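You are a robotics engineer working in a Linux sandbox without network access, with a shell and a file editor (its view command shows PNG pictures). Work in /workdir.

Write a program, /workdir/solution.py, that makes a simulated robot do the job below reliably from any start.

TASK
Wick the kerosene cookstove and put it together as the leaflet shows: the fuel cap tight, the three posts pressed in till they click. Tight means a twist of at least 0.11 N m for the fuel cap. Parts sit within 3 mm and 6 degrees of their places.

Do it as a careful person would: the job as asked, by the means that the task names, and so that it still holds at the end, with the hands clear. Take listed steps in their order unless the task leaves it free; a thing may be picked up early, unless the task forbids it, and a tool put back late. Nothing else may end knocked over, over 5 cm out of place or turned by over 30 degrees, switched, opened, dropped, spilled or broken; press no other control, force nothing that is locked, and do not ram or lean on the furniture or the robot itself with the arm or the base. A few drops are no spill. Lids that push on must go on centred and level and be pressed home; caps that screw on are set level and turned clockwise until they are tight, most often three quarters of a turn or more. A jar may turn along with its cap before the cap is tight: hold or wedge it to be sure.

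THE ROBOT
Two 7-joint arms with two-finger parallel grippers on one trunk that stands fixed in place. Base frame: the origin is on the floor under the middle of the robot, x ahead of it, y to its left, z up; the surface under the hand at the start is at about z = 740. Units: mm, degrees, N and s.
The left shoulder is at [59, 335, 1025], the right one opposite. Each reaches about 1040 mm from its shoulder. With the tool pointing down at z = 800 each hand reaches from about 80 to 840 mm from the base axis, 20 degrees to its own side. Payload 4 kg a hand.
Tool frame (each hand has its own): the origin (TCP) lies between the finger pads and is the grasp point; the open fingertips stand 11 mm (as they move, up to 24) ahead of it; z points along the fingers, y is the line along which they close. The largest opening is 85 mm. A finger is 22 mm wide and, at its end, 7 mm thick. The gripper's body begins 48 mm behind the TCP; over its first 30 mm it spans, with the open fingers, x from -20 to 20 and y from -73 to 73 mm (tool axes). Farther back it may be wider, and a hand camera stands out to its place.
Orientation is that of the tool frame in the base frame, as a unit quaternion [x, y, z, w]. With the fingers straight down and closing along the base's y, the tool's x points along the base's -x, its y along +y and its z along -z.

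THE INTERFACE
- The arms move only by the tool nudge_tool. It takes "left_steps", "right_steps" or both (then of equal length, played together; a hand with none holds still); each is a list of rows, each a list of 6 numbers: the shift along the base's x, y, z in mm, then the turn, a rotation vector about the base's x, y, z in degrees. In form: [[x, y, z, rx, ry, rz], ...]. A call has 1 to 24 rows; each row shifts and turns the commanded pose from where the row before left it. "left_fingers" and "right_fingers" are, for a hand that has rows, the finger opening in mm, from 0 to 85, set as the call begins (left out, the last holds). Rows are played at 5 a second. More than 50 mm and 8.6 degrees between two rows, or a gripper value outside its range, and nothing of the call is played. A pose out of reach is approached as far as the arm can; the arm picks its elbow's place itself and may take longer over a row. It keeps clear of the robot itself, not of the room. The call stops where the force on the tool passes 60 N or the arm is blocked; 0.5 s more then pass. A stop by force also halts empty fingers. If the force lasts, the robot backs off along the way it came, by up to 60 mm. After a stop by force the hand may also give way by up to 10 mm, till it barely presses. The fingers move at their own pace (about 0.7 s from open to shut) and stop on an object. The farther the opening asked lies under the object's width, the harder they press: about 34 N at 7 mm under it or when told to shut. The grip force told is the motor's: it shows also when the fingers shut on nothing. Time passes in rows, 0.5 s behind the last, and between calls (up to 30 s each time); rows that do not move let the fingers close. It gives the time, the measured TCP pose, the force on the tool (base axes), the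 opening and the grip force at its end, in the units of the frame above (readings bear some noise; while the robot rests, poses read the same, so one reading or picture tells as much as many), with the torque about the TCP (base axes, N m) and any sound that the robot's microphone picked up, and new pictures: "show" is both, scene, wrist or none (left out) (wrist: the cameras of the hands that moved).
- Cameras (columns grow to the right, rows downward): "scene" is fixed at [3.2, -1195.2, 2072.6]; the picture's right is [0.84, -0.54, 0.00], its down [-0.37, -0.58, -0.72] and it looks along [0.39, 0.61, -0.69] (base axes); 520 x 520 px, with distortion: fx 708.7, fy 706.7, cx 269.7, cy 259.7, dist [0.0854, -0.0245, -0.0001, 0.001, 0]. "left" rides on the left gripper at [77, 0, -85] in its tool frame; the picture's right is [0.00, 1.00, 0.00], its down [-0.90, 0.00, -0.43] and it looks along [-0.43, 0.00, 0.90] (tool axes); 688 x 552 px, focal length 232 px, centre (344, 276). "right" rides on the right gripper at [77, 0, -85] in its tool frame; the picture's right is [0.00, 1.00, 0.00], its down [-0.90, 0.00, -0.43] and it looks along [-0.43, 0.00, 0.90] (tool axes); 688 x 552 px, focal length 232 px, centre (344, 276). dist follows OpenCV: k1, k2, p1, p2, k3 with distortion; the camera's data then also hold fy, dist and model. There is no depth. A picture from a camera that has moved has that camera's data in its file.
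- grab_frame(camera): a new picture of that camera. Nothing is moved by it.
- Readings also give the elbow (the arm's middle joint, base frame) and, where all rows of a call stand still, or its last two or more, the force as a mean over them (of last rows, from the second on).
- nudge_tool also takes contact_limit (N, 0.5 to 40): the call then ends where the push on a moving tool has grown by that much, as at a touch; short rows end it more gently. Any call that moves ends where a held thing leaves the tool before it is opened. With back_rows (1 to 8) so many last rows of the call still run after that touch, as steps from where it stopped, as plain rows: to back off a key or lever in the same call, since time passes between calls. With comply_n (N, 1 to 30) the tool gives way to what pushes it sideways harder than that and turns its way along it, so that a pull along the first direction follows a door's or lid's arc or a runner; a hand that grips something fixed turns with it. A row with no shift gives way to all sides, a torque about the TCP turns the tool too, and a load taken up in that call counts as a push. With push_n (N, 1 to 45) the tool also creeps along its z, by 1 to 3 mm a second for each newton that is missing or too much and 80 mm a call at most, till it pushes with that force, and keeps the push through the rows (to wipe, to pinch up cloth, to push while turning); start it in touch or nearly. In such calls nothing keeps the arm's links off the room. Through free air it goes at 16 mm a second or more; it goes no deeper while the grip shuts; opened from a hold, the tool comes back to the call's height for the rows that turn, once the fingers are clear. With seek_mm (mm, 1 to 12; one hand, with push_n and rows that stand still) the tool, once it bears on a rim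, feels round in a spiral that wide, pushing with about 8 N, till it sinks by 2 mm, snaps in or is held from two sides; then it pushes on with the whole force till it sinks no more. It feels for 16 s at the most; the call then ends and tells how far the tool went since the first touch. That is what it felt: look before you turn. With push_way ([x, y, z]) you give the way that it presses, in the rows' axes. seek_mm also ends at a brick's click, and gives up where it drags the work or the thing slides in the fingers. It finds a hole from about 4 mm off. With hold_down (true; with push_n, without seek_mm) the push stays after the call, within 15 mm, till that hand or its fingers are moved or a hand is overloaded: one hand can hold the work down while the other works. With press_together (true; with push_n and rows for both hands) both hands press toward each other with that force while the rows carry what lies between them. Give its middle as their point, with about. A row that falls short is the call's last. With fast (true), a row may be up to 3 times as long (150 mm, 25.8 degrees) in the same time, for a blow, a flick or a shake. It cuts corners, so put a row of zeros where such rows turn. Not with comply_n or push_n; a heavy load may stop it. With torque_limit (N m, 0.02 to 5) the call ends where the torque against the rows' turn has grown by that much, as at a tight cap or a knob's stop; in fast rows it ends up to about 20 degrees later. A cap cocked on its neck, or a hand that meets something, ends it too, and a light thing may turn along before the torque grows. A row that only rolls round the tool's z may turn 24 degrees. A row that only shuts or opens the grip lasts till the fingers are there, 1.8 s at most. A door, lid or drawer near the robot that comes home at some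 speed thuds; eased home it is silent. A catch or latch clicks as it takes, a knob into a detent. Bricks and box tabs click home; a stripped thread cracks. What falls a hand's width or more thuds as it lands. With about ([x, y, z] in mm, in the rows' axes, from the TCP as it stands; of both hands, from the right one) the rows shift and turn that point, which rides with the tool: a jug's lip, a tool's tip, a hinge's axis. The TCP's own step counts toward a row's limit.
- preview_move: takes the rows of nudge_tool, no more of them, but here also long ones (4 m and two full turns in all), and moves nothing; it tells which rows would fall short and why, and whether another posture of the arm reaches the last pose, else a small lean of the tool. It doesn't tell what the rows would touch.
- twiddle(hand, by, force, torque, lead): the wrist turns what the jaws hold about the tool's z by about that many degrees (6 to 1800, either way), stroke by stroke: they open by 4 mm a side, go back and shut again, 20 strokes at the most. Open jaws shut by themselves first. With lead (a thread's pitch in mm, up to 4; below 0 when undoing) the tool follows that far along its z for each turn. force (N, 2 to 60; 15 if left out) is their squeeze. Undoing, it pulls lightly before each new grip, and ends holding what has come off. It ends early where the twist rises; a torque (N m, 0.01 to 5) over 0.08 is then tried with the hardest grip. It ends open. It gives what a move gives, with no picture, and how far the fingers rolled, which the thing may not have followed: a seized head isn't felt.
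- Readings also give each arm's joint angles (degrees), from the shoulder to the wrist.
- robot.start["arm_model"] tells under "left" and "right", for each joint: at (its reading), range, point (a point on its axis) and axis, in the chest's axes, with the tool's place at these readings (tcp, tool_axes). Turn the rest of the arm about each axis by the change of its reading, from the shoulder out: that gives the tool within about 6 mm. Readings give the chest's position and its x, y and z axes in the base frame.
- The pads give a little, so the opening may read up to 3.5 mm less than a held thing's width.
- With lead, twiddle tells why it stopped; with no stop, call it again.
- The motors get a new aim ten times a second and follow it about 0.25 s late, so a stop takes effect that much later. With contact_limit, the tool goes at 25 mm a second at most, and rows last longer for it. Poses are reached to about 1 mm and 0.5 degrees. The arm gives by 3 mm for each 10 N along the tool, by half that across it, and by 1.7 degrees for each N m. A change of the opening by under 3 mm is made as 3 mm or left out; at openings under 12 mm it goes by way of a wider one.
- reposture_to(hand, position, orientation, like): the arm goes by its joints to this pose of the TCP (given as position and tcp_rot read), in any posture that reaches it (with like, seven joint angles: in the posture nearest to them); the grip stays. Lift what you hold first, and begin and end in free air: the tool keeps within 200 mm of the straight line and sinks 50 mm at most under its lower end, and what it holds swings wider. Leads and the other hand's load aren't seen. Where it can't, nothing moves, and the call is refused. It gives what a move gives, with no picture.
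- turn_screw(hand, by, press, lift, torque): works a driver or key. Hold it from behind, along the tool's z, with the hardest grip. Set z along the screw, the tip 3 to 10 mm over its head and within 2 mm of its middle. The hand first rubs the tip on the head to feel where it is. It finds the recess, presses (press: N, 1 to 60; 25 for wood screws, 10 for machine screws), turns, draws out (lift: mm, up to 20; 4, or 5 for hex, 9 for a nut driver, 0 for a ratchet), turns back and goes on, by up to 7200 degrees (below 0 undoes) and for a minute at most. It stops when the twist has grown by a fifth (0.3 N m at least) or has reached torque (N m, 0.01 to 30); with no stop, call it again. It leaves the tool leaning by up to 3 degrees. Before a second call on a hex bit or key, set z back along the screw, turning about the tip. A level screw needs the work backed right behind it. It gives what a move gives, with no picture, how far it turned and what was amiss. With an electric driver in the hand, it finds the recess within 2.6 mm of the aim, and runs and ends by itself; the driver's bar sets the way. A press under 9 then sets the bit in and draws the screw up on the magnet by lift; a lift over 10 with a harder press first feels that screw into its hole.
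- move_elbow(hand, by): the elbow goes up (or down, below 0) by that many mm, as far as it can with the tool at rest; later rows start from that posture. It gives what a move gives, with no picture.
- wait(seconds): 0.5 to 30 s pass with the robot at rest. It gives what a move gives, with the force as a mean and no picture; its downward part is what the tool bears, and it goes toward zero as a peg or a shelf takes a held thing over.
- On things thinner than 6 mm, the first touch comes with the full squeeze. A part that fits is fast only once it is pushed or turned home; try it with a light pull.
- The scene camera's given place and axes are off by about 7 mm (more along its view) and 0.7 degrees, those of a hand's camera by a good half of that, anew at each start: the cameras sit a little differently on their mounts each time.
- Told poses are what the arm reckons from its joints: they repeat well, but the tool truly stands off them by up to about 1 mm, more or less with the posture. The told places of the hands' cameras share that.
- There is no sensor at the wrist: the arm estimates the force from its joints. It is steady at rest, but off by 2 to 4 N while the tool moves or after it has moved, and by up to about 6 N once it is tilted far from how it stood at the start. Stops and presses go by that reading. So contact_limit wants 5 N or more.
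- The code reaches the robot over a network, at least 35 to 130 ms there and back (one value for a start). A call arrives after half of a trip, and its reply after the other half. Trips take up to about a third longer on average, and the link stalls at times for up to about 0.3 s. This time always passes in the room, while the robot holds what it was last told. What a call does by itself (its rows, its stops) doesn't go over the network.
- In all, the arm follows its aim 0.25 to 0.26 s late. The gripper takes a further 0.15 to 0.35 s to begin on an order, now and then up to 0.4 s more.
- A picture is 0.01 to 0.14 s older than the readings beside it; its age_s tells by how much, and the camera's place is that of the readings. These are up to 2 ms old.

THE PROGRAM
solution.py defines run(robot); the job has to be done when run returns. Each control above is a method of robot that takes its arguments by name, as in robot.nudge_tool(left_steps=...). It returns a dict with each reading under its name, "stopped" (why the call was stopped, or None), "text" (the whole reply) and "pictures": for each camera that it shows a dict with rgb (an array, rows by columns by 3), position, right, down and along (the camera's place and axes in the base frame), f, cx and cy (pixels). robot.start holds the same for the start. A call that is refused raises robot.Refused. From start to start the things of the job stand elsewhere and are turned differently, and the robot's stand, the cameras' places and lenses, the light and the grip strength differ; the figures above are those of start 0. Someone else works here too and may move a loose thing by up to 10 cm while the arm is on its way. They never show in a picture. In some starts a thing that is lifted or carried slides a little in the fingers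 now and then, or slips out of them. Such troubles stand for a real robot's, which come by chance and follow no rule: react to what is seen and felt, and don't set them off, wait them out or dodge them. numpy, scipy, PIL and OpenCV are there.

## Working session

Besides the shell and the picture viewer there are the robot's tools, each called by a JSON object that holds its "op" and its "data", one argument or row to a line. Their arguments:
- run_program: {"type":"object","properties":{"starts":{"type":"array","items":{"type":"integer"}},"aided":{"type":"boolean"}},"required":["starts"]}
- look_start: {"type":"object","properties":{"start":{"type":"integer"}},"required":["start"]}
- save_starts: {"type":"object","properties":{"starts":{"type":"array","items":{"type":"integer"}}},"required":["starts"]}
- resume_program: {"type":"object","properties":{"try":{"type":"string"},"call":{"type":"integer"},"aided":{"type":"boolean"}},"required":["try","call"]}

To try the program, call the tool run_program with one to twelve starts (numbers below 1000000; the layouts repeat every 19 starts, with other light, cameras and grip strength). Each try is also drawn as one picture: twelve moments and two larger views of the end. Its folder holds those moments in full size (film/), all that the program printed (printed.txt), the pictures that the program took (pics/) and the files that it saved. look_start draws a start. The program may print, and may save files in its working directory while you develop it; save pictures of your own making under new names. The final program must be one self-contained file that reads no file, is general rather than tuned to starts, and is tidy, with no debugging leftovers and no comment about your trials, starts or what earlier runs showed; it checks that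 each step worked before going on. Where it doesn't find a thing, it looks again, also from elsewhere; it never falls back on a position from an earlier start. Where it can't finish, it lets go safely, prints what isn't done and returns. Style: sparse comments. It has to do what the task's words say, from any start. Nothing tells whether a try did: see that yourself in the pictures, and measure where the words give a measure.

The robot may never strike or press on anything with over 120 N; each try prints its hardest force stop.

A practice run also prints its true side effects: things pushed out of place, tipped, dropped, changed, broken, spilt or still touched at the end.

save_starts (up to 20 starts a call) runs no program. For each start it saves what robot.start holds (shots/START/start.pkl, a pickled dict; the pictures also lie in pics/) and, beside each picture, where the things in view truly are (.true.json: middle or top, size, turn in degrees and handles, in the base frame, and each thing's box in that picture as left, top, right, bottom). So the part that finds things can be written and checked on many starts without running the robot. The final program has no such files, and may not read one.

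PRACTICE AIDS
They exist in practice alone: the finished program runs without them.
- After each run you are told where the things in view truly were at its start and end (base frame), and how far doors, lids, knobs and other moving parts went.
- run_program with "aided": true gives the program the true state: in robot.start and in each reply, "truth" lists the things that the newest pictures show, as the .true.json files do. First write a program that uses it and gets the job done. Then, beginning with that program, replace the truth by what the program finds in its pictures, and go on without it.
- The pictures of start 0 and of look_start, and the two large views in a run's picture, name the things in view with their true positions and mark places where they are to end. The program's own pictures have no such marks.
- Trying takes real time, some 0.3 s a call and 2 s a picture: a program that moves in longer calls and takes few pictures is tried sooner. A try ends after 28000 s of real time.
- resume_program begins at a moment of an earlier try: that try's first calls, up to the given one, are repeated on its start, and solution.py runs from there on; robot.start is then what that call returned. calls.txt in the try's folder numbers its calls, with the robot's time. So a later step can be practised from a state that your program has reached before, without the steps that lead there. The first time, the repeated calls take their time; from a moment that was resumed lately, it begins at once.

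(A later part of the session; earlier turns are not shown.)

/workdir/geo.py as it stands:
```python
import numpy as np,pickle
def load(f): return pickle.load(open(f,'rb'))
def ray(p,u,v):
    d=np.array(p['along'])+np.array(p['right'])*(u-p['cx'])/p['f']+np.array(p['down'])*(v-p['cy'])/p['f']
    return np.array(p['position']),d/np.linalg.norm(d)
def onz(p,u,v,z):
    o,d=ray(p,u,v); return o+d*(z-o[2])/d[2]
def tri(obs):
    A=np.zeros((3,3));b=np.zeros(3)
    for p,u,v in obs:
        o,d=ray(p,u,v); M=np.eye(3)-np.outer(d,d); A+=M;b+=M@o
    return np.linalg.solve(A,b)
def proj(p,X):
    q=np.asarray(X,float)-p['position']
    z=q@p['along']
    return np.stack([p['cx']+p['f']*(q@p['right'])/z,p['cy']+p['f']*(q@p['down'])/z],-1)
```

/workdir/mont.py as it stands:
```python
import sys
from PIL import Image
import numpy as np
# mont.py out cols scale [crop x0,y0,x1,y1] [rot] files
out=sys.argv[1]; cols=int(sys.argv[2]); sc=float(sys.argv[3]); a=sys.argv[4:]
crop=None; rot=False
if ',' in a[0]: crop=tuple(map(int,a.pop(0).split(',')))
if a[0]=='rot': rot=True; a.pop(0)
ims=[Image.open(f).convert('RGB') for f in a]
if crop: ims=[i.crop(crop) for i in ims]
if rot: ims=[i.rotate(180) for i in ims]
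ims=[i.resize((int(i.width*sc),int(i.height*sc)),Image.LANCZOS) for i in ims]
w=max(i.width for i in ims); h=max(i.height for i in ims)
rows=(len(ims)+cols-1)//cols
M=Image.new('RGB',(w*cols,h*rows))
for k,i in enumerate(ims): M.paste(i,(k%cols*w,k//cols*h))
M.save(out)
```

View /workdir/v/a.png

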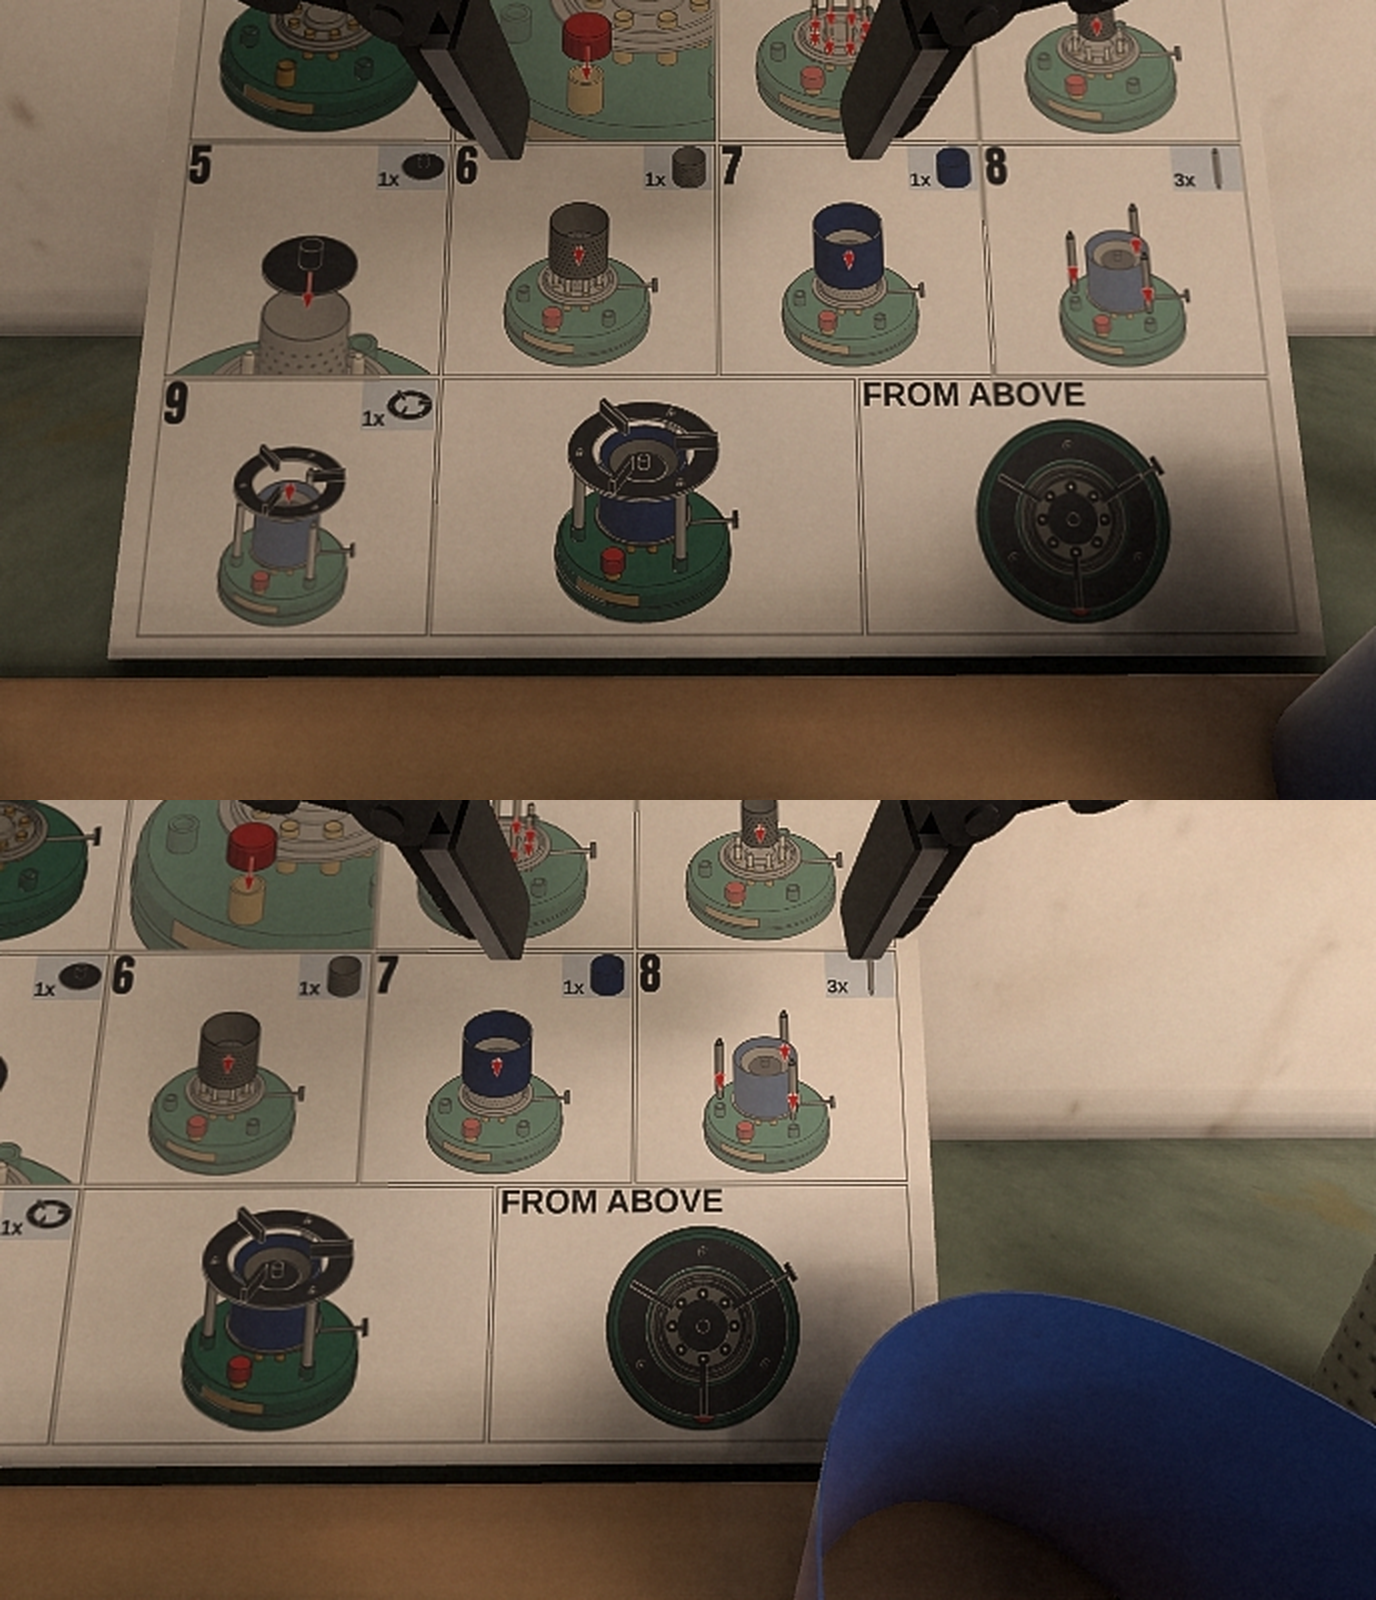

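View /workdir/v/b.png

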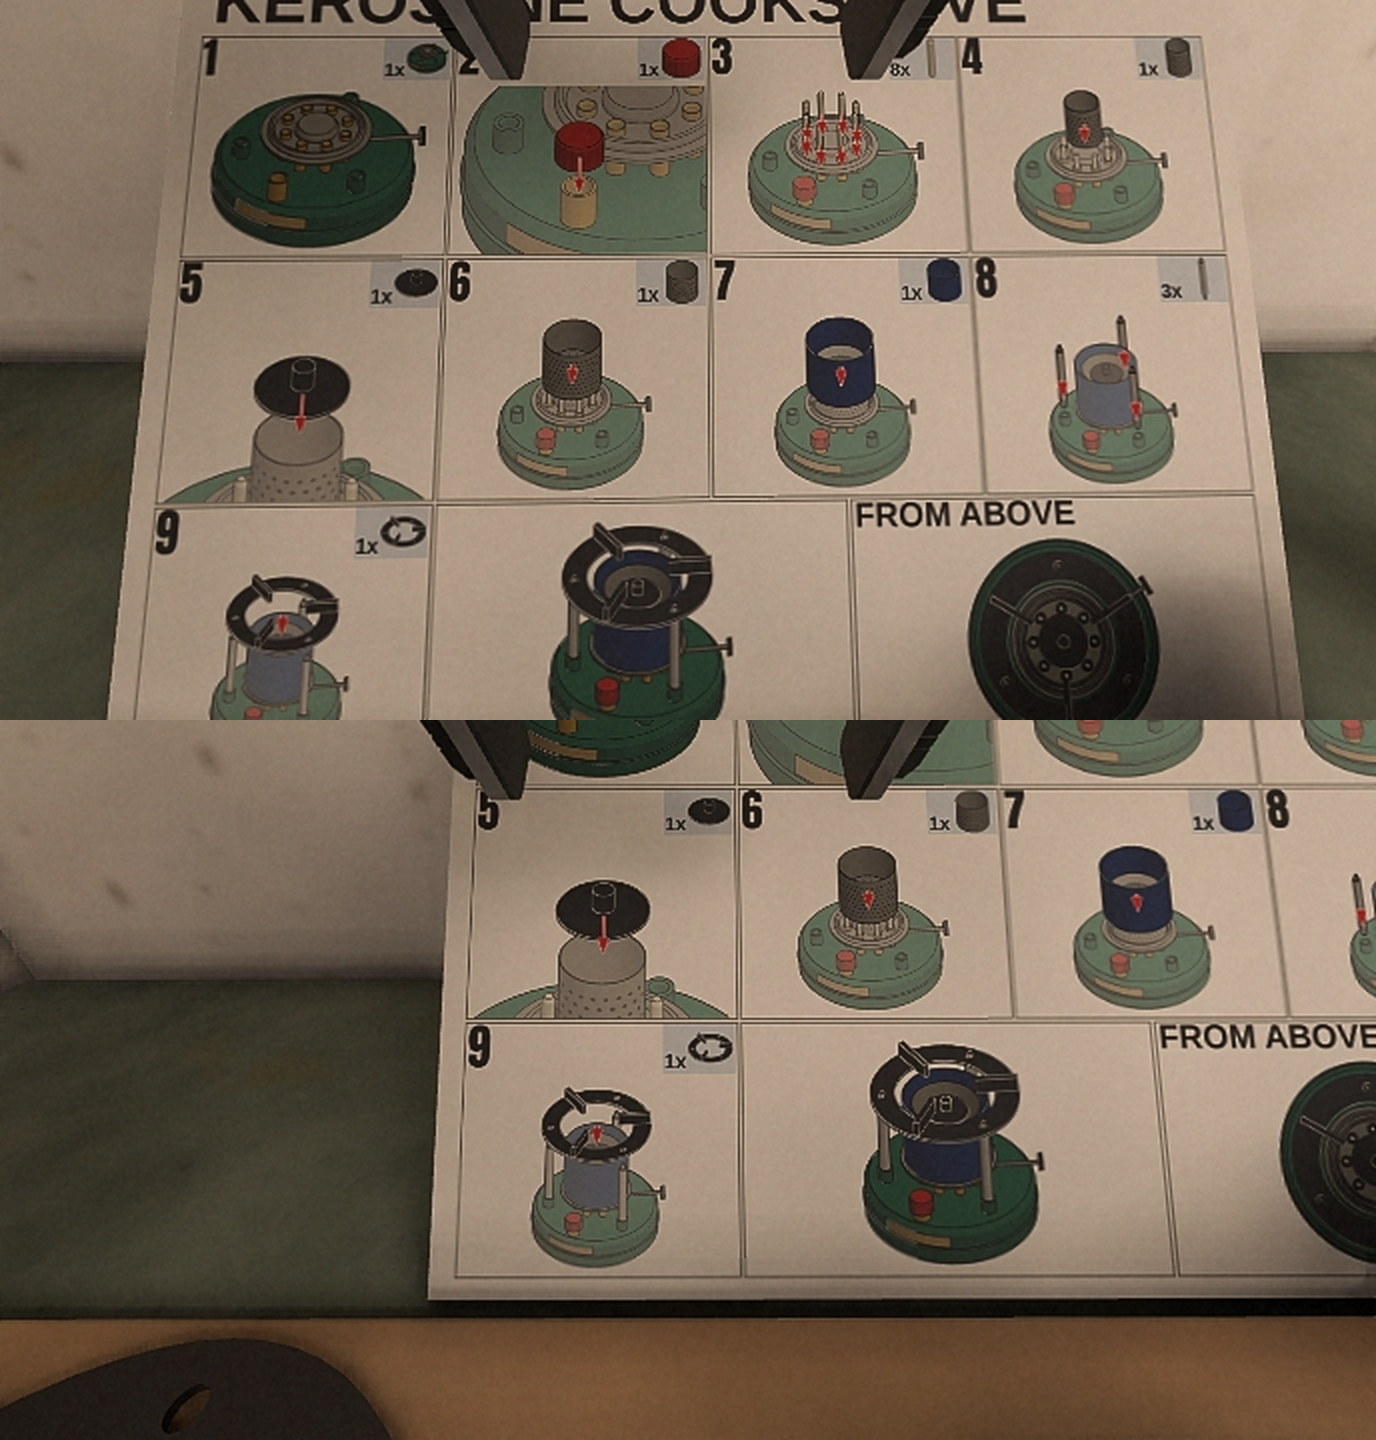

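```bash
cd /workdir; python3 mont.py v/a.png 2 2 170,100,520,400 rot runs/004_start9/t{1,2,3,4}.png;  python3 mont.py v/b.png 2 1.1 0,0,688,400 rot runs/004_start9/{p0,p1,p3,p4,w0,w1,r0,r1}.png
```

```text
(no output)
```

View /workdir/v/a.png

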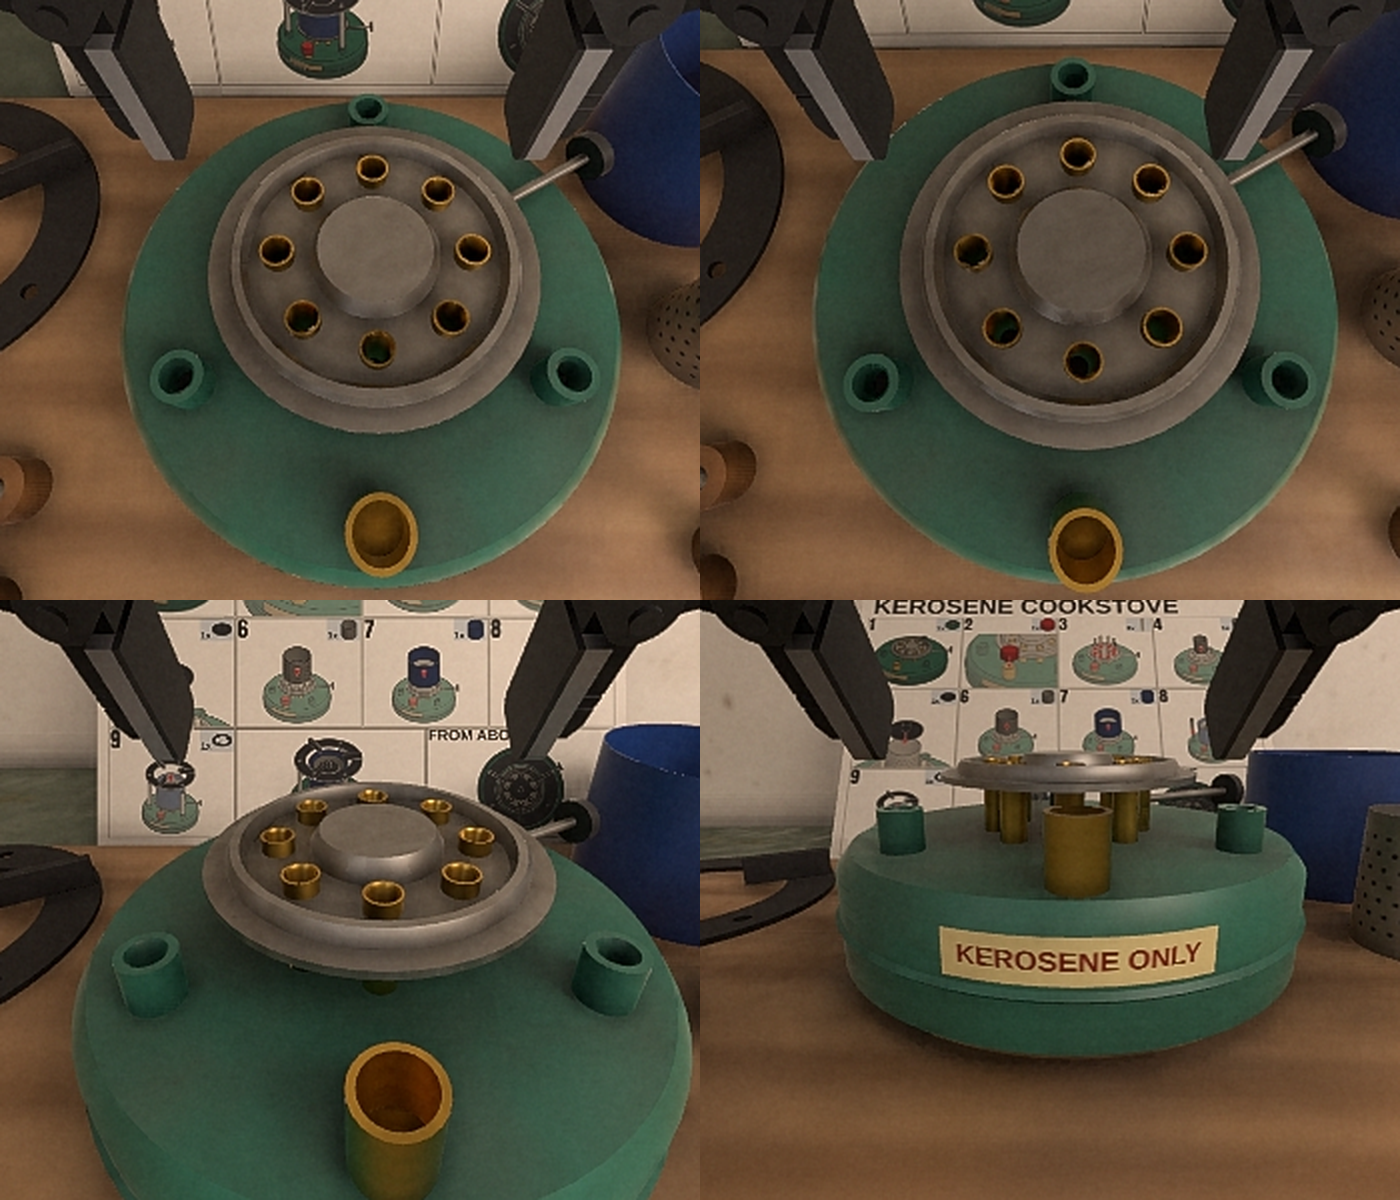

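View /workdir/v/b.png

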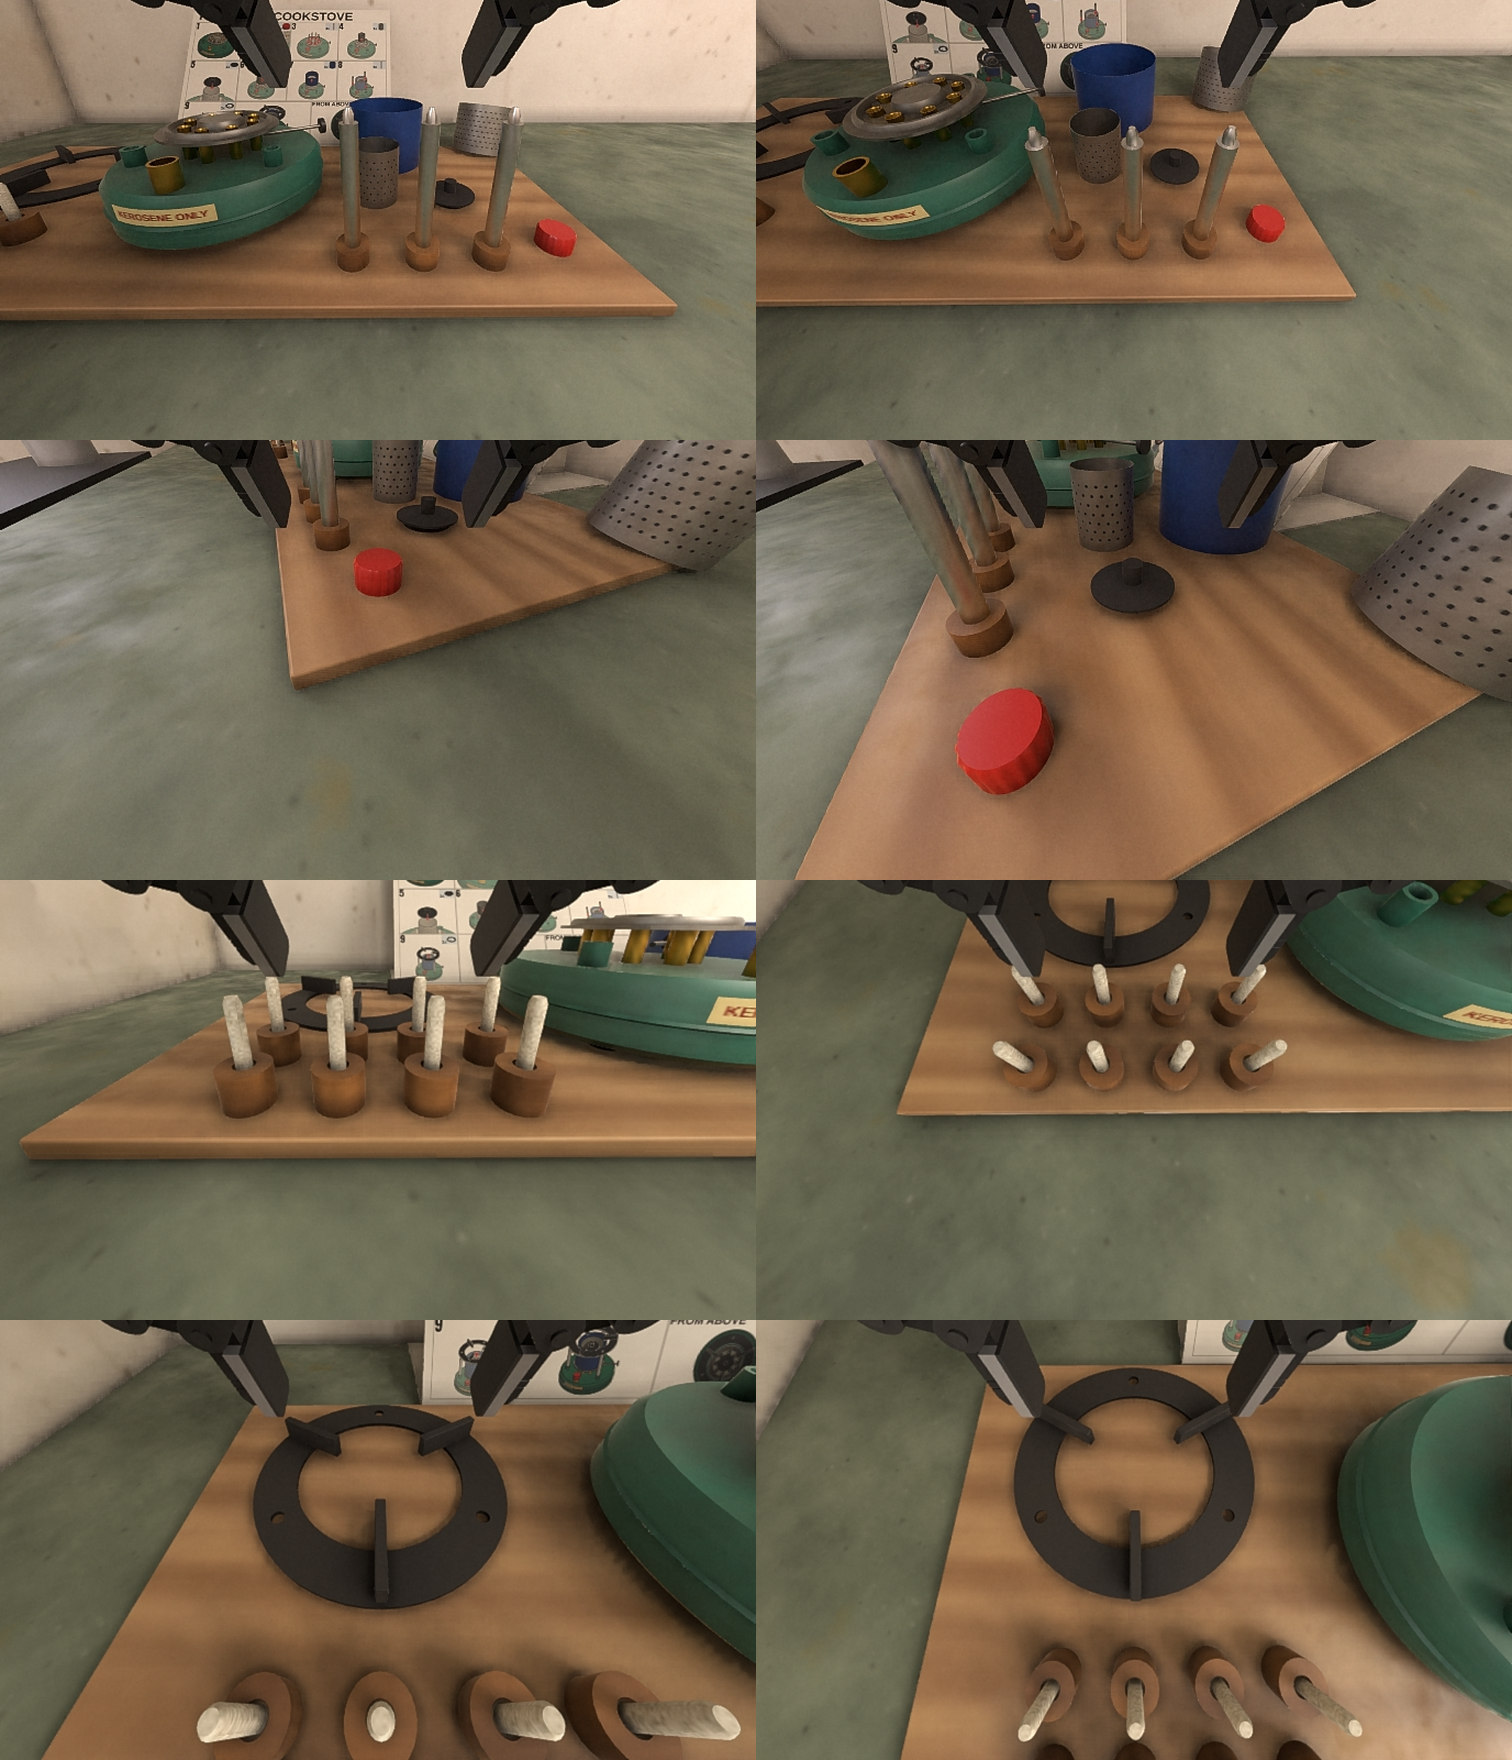

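```bash
cd /workdir; cat > fit0.py <<'E'
from geo import *
from scipy.optimize import least_squares
from scipy.spatial.transform import Rotation as Rot
import cv2
P={k:load(f'runs/004_start9/t{k}.pkl') for k in range(7)}
def o(k,x,y):
    x0,y0={1:(0,0),2:(700,0),3:(0,600),4:(700,600)}[k]
    return k,520-(x-x0)/2-.5,400-(y-y0)/2-.5
tubes={1:[(372,168),(437,190),(472,249),(450,317),(377,349),(302,318),(276,250),(307,191)],
 2:[(1078,153),(1151,180),(1187,249),(1162,326),(1082,362),(1002,328),(972,251),(1005,182)],
 3:[(373,795),(435,805),(475,835),(461,871),(383,892),(300,874),(278,836),(312,806)]}
socks={1:[(368,107),(570,374),(177,376)],2:[(1072,76),(1284,380),(871,382)],3:[None,(617,948),(146,950)],4:[None,(1241,808),(899,809)]}
neck={1:(381,534),2:(1086,549),3:(398,1092),4:(1077,812)}
def cam(p,c):
    A=np.c_[p['right'],p['down'],p['along']]
    B=A@Rot.from_rotvec(np.radians(c[3:])).as_matrix()
    return dict(p,position=p['position']+A@c[:3],right=B[:,0],down=B[:,1],along=B[:,2])
def res(x):
    r=[]
    Q={k:cam(P[k],x[:6]) for k in P}
    c=x[6:8]
    for k,L in tubes.items():
        for i,uv in enumerate(L):
            a=-i*np.pi/4; r+=list(proj(Q[k],[c[0]+x[8]*np.cos(a),c[1]+x[8]*np.sin(a),x[9]])-o(k,*uv)[1:])
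    for k,L in socks.items():
        for i,uv in enumerate(L):
            if uv: a=-i*np.pi*2/3; r+=list(proj(Q[k],[c[0]+x[10]*np.cos(a),c[1]+x[10]*np.sin(a),x[11]])-o(k,*uv)[1:])
    for k,uv in neck.items(): r+=list(proj(Q[k],[c[0]-x[12],c[1],x[13]])-o(k,*uv)[1:])
    return np.r_[r,x[:3]/10,x[3:6]]
s=least_squares(res,[0]*6+[630,0,36,840,85,820,88,830])
print(s.x.round(2),np.std(s.fun))
pickle.dump(s.x[:6],open('c9.pkl','wb'))
E
python3 fit0.py; python3 -c "import cv2,scipy,numpy;print(cv2.__version__,scipy.__version__,numpy.__version__)"; pip list 2>/dev/null | head -40
```

```text
[ 2.0000e-01 -2.1900e+00 -1.0190e+01  1.1000e-01 -5.5000e-01  1.6000e-01
  6.2415e+02 -1.0030e+01  3.6890e+01  8.4900e+02  8.4790e+01  8.3066e+02
  9.2620e+01  8.3719e+02] 0.506891833821666
4.12.0 1.16.1 2.3.5
```

```bash
cd /workdir; cat > kin.py <<'E'
import numpy as np
from scipy.spatial.transform import Rotation as Rot
UP=np.array([0,0,1.])
def unit(v): v=np.asarray(v,float); return v/np.linalg.norm(v,axis=-1,keepdims=True)
def rot(axis,deg): return Rot.from_rotvec(unit(axis)*np.radians(deg)).as_matrix()
def tool_rot(heading,tilt):
    a,t=np.radians([heading,tilt]); h=np.array([np.cos(a),np.sin(a),0])
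    z=np.sin(t)*h-np.cos(t)*UP; x=np.cos(t)*h+np.sin(t)*UP
    return np.c_[x,np.cross(z,x),z]
def ik(side,p,R,swivel=0):
    m=np.array([1,-1.,1]) if side=='left' else np.ones(3)
    S=np.array([60,-330.,1025]); z=R[:,2]*m; x=R[:,0]*m
    W=p*m-309.4*z-S; d=np.linalg.norm(W); a,b=420.8,314.3
    if not 243<d<734: return None
    u=W/d; v=unit(UP-u*u[2]); v=rot(u,swivel)@v
    c=(a*a+d*d-b*b)/(2*a*d); e=u*c+v*np.sqrt(1-c*c); f=(W-a*e)/b
    def ang(p,q,n): return np.degrees(np.arctan2(np.cross(p,q)@n,p@q))
    y2=unit(np.cross(UP,e)); y4=unit(np.cross(e,f)); y6=unit(np.cross(f,z))
    return np.array([np.degrees(np.arctan2(e[1],e[0])),ang(UP,e,y2),-ang(y2,y4,e),ang(e,f,y4),-ang(y4,y6,f),ang(f,z,y6),-ang(np.cross(y6,z),x,z)])
if __name__=='__main__':
    import pickle
    for s in (0,1,2,5,9,18):
        d=pickle.load(open(f'shots/{s}/start.pkl','rb'))
        for h in('left','right'):
            R=Rot.from_quat(d[h+'_tcp_rot']).as_matrix(); q=np.array(d[h+'_joint angles'])
            b=min(range(-60,61),key=lambda w:np.abs(ik(h,np.array(d[h+'_position']),R,w)-q)[:3].sum())
            print(s,h,b,q,ik(h,np.array(d[h+'_position']),R,b).round())
E
python3 kin.py
```

```text
0 left 4 [ -8.    6.  -26.7  86.9   2.7  87.7 161.4] [-10.   5. -29.  88.   3.  88. -19.]
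0 right 15 [  1.7  18.7 -37.2  73.2  11.2  91.7 143. ] [  1.  18. -38.  74.  11.  92. -37.]
1 left -6 [122.1 -31.3  70.4  92.   29.6  98.3 130. ] [80.  4. 73. 91. -4. 88. -7.]
1 right 16 [  3.5  22.  -37.1  82.6  13.2  79.8 139.1] [  3.  21. -38.  84.  13.  80. -41.]
2 left 49 [-40.1  30.3 -95.   84.2  30.5  97.5 128.7] [ -43.   30. -100.   86.   30.   98.  -53.]
2 right 17 [  0.9  21.1 -41.   76.3  13.6  87.5 139.6] [  1.  20. -41.  77.  13.  87. -40.]
5 left -17 [  18.6   19.3   39.8   84.8  -12.5   80.2 -158.1] [ 19.  21.  41.  84. -14.  80.  22.]
5 right 10 [ 17.8  21.8 -22.   68.4   8.   91.2 141.7] [ 18.  21. -21.  69.   7.  91. -38.]
9 left 6 [-12.6  12.2 -20.5  87.6   4.4  80.9 171.8] [-14.  12. -22.  88.   5.  81.  -9.]
9 right 13 [  8.7  21.7 -30.   83.7  10.9  77.4 140.8] [  8.  21. -31.  85.  11.  77. -39.]
18 left 16 [-41.1  17.  -55.3  93.   14.4  77.5 163.8] [-41.  15. -54.  94.  12.  77. -15.]
18 right -20 [  -6.5   24.9   38.2   73.9  -15.1   86.1 -137. ] [ -7.  26.  38.  73. -16.  86.  43.]
```

```bash
cd /workdir; sed -i 's/-ang(np.cross(y6,z),x,z)/-ang(np.cross(z,y6),x,z)/' kin.py; python3 kin.py | head -2
sed -n '/^if __name__/q;p' kin.py > lib1.py; cat >> lib1.py <<'E'
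import pickle
from PIL import Image
CAM=np.array([77,0,-85.]); ALONG=np.array([-0.431,0,0.9024])
class B:
    def __init__(s,robot):
        s.r=robot; s.st=robot.start
    def pose(s,h): return np.array(s.st[h+'_position'],float),Rot.from_quat(s.st[h+'_tcp_rot']).as_matrix()
    def info(s,h,tag=''):
        t=s.st; extra=[l for l in t['text'].split('\n') if not l.startswith(('left_','right_','chest','time','right joints','left joints'))]
        print(tag,t['time'],t[h+'_position'],'F',t[h+'_ft_force'],'T',t[h+'_ft_torque'],'o',t[h+'_opening'],t[h+'_finger_force'],t['stopped'],extra)
    def move(s,h,p,R=None,step=45,ang=8,fingers=None,**kw):
        p0,R0=s.pose(h)
        if R is None: R=R0
        d=np.array(p,float)-p0; w=np.degrees(Rot.from_matrix(R@R0.T).as_rotvec())
        n=max(1,int(np.ceil(max(np.linalg.norm(d)/step,np.linalg.norm(w)/ang))))
        row=[float(v) for v in np.r_[d,w]/n]
        while n>0:
            a={h+'_steps':[row]*min(n,24)}
            if fingers is not None: a[h+'_fingers']=fingers
            s.st=s.r.nudge_tool(**a,**kw); n-=24
            if s.st['stopped']: break
        return s.st
    def rel(s,h,d,n=1,w=(0,0,0),fingers=None,**kw):
        a={h+'_steps':[[float(v)/n for v in list(d)+list(w)]]*n}
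        if fingers is not None: a[h+'_fingers']=fingers
        s.st=s.r.nudge_tool(**a,**kw); return s.st
    def grip(s,h,w): return s.rel(h,[0,0,0],fingers=w)
    def go(s,h,p,R,fingers=None):
        s.move(h,p,R,fingers=fingers); s.move(h,p,R)
    def repost(s,h,p,R):
        q=ik(h,np.array(p,float),R,10)
        s.st=s.r.reposture_to(hand=h,position=[float(v) for v in p],orientation=[float(v) for v in Rot.from_matrix(R).as_quat()],like=[float(v) for v in q])
        print('repost',q.round(),s.st[h+'_joint angles'],s.st[h+'_position'],s.st['time'])
    def look(s,h,target,dist,R,name):
        p=np.array(target)-R@ALONG*dist-R@CAM
        q=ik(h,p,R,10)
        if q is None: print(name,'unreachable'); return
        s.move(h,p,R); print(name,p.round(),(s.st[h+'_position']-p).round(1),q.round(),np.round(s.st[h+'_joint angles']))
        s.snap(h,name)
    def snap(s,h,name):
        pic=s.r.grab_frame(camera=h)['pictures'][h]
        pic=dict(pic,st={k:v for k,v in s.st.items() if k.startswith(('left','right'))})
        pickle.dump(pic,open(name+'.pkl','wb')); Image.fromarray(pic['rgb']).save(name+'.png')
        return pic
E
cat > m.py <<'E'
def run(robot):
    b=B(robot)
    b.repost('left',[450,330,1050],tool_rot(0,15))
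    b.repost('right',[450,-300,1050],tool_rot(0,15))
    T=[625,-10,845]
    for h,s in(('right',1),('left',-1)):
        k=0
        for hd,t,d in[(30,25,300),(30,25,200),(30,25,150),(30,50,170),(30,5,160),(-50,25,170),(-50,10,230),(110,25,170),(110,40,220),(70,70,190)]:
            b.look(h,T,d,tool_rot(hd*s,t),f'{h[0]}{k}'); k+=1
        b.move(h,[550,-s*100,1020],tool_rot(s*30,25))
        b.move(h,[450,-s*330,1050],tool_rot(0,15))
    b.go('left',[470,60,1020],tool_rot(0,0),fingers=8)
    R=tool_rot(90,100)
    b.look('right',[470,60,1070],260,R,'g0')
    b.grip('left',85); b.snap('right','g1')
    b.go('left',[470,60,1020],tool_rot(-90,0)); b.snap('right','g2')
    b.grip('left',8); b.snap('right','g3');b.snap('left','g4')
    b.grip('left',0); b.snap('left','g5')
E
cat lib1.py m.py > solution.py
```

```text
0 left 4 [ -8.    6.  -26.7  86.9   2.7  87.7 161.4] [-10.   5. -29.  88.   3.  88. 161.]
0 right 15 [  1.7  18.7 -37.2  73.2  11.2  91.7 143. ] [  1.  18. -38.  74.  11.  92. 143.]
```

{"op": "run_program", "data": {
  "starts": [9],
  "aided": true
}}

```text
start 9: the program ran to its end; ended at 93 s after 60 calls; force stops 0; side effects: none; picture: runs/005_start9/film.png
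truly, at the start (base frame, mm): cotton wick middle [545.0, 155.0, 781.0], turned -90.0 degrees; cotton wick middle [545.0, 203.0, 781.0], turned -90.0 degrees; cotton wick middle [545.0, 251.0, 781.0], turned -90.0 degrees; cotton wick middle [545.0, 299.0, 781.0], turned -90.0 degrees; cotton wick middle [497.0, 155.0, 781.0], turned -90.0 degrees; cotton wick middle [497.0, 203.0, 781.0], turned -90.0 degrees; cotton wick middle [497.0, 251.0, 781.0], turned -90.0 degrees; cotton wick middle [497.0, 299.0, 781.0], turned -90.0 degrees; narrow flame sleeve middle [615.0, -190.0, 787.0], turned -90.0 degrees; flame spreader middle [610.0, -280.0, 764.0], turned -90.0 degrees; wide flame sleeve middle [779.0, -381.0, 791.0], turned 106.0 degrees; burner casing middle [728.0, -205.0, 799.0], turned -90.0 degrees; pot ring middle [685.0, 250.0, 764.0], turned -90.0 degrees; fuel cap middle [531.0, -357.0, 761.0], turned -55.0 degrees; stove post middle [515.0, -170.0, 820.0], turned -90.0 degrees; stove post middle [515.0, -230.0, 820.0], turned -90.0 degrees
truly, at the end (base frame, mm): cotton wick middle [545.0, 155.0, 781.0], turned -90.0 degrees; cotton wick middle [545.0, 203.0, 781.0], turned -90.0 degrees; cotton wick middle [545.0, 251.0, 781.0], turned -90.0 degrees; cotton wick middle [545.0, 299.0, 781.0], turned -90.0 degrees; cotton wick middle [497.0, 155.0, 781.0], turned -90.0 degrees; cotton wick middle [497.0, 203.0, 781.0], turned -90.0 degrees; cotton wick middle [497.0, 251.0, 781.0], turned -90.0 degrees; cotton wick middle [497.0, 299.0, 781.0], turned -90.0 degrees; narrow flame sleeve middle [615.0, -190.0, 787.0], turned -90.0 degrees; flame spreader middle [610.0, -280.0, 764.0], turned -90.0 degrees; wide flame sleeve middle [779.0,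 -381.0, 791.0], turned 106.0 degrees; burner casing middle [728.0, -205.0, 799.0], turned -90.0 degrees; pot ring middle [685.0, 250.0, 764.0], turned -90.0 degrees; fuel cap middle [531.0, -357.0, 761.0], turned -55.0 degrees; stove post middle [515.0, -170.0, 820.0], turned -90.0 degrees; stove post middle [515.0, -230.0, 820.0], turned -90.0 degrees
, 58.2, -16.6] [449.6, -299.9, 1050.1] 18.6
r0 [ 598.  -26. 1035.] [ 0.6 -0.4 -0.6] [ 17.  27. -19.  80.  13.  50.  -9.] [ -3.  38. -58.  79.  44.  58. -29.]
r1 [597. -26. 935.] [ 0.3 -0.1  0.8] [ 18.  33. -17.  91.  18.  34. -13.] [ -1.  42. -52.  89.  52.  46. -38.]
r2 [597. -26. 885.] [ 0.3  0.2 -0.2] [ 19.  36. -16.  94.  22.  27. -18.] [  2.  44. -46.  93.  57.  38. -44.]
r3 [578. -37. 886.] [-1.2 -0.3 -0.3] [  16.   35.  -17.  123.  165.   28. -160.] [  -2.   44.  -45.  122.  142.   36. -127.]
r4 [614. -17. 903.] [-0.3  0.1 -0.5] [ 24.  48. -13.  61.  11.  67.  -6.] [  4.  69. -83.  59.  72.  91. -33.]
r5 [604.  15. 905.] [ 0.4 -0.5  0.2] [  39.   54.  -12.   53.   35.   79. -105.] [  25.   66.  -63.   51.   77.   99. -118.]
r6 [625. -10. 970.] [0.2 0.7 0.3] [ 30.  51. -12.  41.  19.  87. -89.] [  17.   63.  -72.   40.   69.  102. -104.]
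r7 [636. -40. 905.] [-0.6  0.8  0.1] [ 10.  54. -12.  52. -16.  76.  97.] [  -6.   81. -103.   51.   69.   93.   60.]
r8 [645. -66. 943.] [0.5 0.  0.3] [  3.  57. -12.  47. -30.  85. 105.] [ -10.   84. -109.   45.   61.   95.   68.]
r9 [598. -85. 879.] [-1.  -1.2 -0.1] [-12.  53. -12. 108. -95.  57. 161.] [ -44.  110. -102.  107.   89.   38.   18.]
l0 [ 598.    6. 1035.] [-0.1 -1.2 -1. ] [ 20.  28. -18.  78.  14.  51. -11.] [  1.  39. -57.  76.  44.  60. -30.]
l1 [597.   6. 935.] [-0.5  0.3  0.7] [ 21.  34. -17.  88.  19.  35. -16.] [  2.  42. -50.  88.  52.  46. -40.]
l2 [597.   6. 885.] [0.4 1.3 0.3] [ 21.  37. -16.  92.  23.  28. -20.] [  5.  45. -45.  91.  56.  39. -44.]
l3 [578.  17. 886.] [-0.1 -0.6  0.1] [  19.   36.  -17.  121.  160.   28. -157.] [   3.   43.  -42.  120.  142.   36. -129.]
l4 [614.  -3. 903.] [ 0.7 -0.6  0.9] [ 26.  50. -13.  57.  11.  69.  -7.] [  48.   52.   40.   58.  147.  -74. -163.]
l5 [604. -35. 905.] [ 5.  22.  -1.9] [  41.   56.  -12.   48.   35.   82. -105.] [  65.   80.  110.   65.   93. -100. -176.]
l6 [625. -10. 970.] [-16.   -3.1 -65.6] [ 32.  54. -12.  36.  19.  90. -89.] [  65.   80.  110.   65.   93. -100. -176.]
l7 [636.  20. 905.] [-0.8  0.4 -0.1] [ 12.  55. -12.  50. -16.  76.  95.] [  39.   68.   74.   51.   95. -104.  -63.]
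l8 [645.  46. 943.] [ 0.1 -0.9  0.8] [  5.  58. -12.  46. -30.  85. 104.] [  26.   64.   59.   47.   94. -108.  -62.]
l9 [598.  65. 879.] [ 0.   1.9 -1.2] [-10.  53. -12. 108. -98.  56. 161.] [ 26.  60.  42. 109.  66. -96. -30.]
g0 [ 470.  -93. 1079.] [  0.9 -26.6   0.8] [-19.  47. -14. 113. -81.  93. 157.] [ -41.  121. -137.  119.   74.   54.   13.]
```

```bash
cd /workdir; head -3 runs/005_start9/printed.txt; python3 mont.py v/a.png 3 0.75 runs/005_start9/{g0,g1,g2,g3,g4,g5}.png;  python3 mont.py v/b.png 3 0.7 runs/005_start9/{r0,r2,r3,r5,r8,r9}.png
```

```text
repost [-74.   7. -81. 106.  10.  58. -11.] [-65.9, 8.4, -72.7, 105.0, 11.1, 57.7, -10.4] [449.9, 329.7, 1050.4] 9.9
repost [-67.   7. -80. 106.  12.  58. -17.] [-59.0, 8.4, -71.5, 104.8, 13.0, 58.2, -16.6] [449.6, -299.9, 1050.1] 18.6
r0 [ 598.  -26. 1035.] [ 0.6 -0.4 -0.6] [ 17.  27. -19.  80.  13.  50.  -9.] [ -3.  38. -58.  79.  44.  58. -29.]
```

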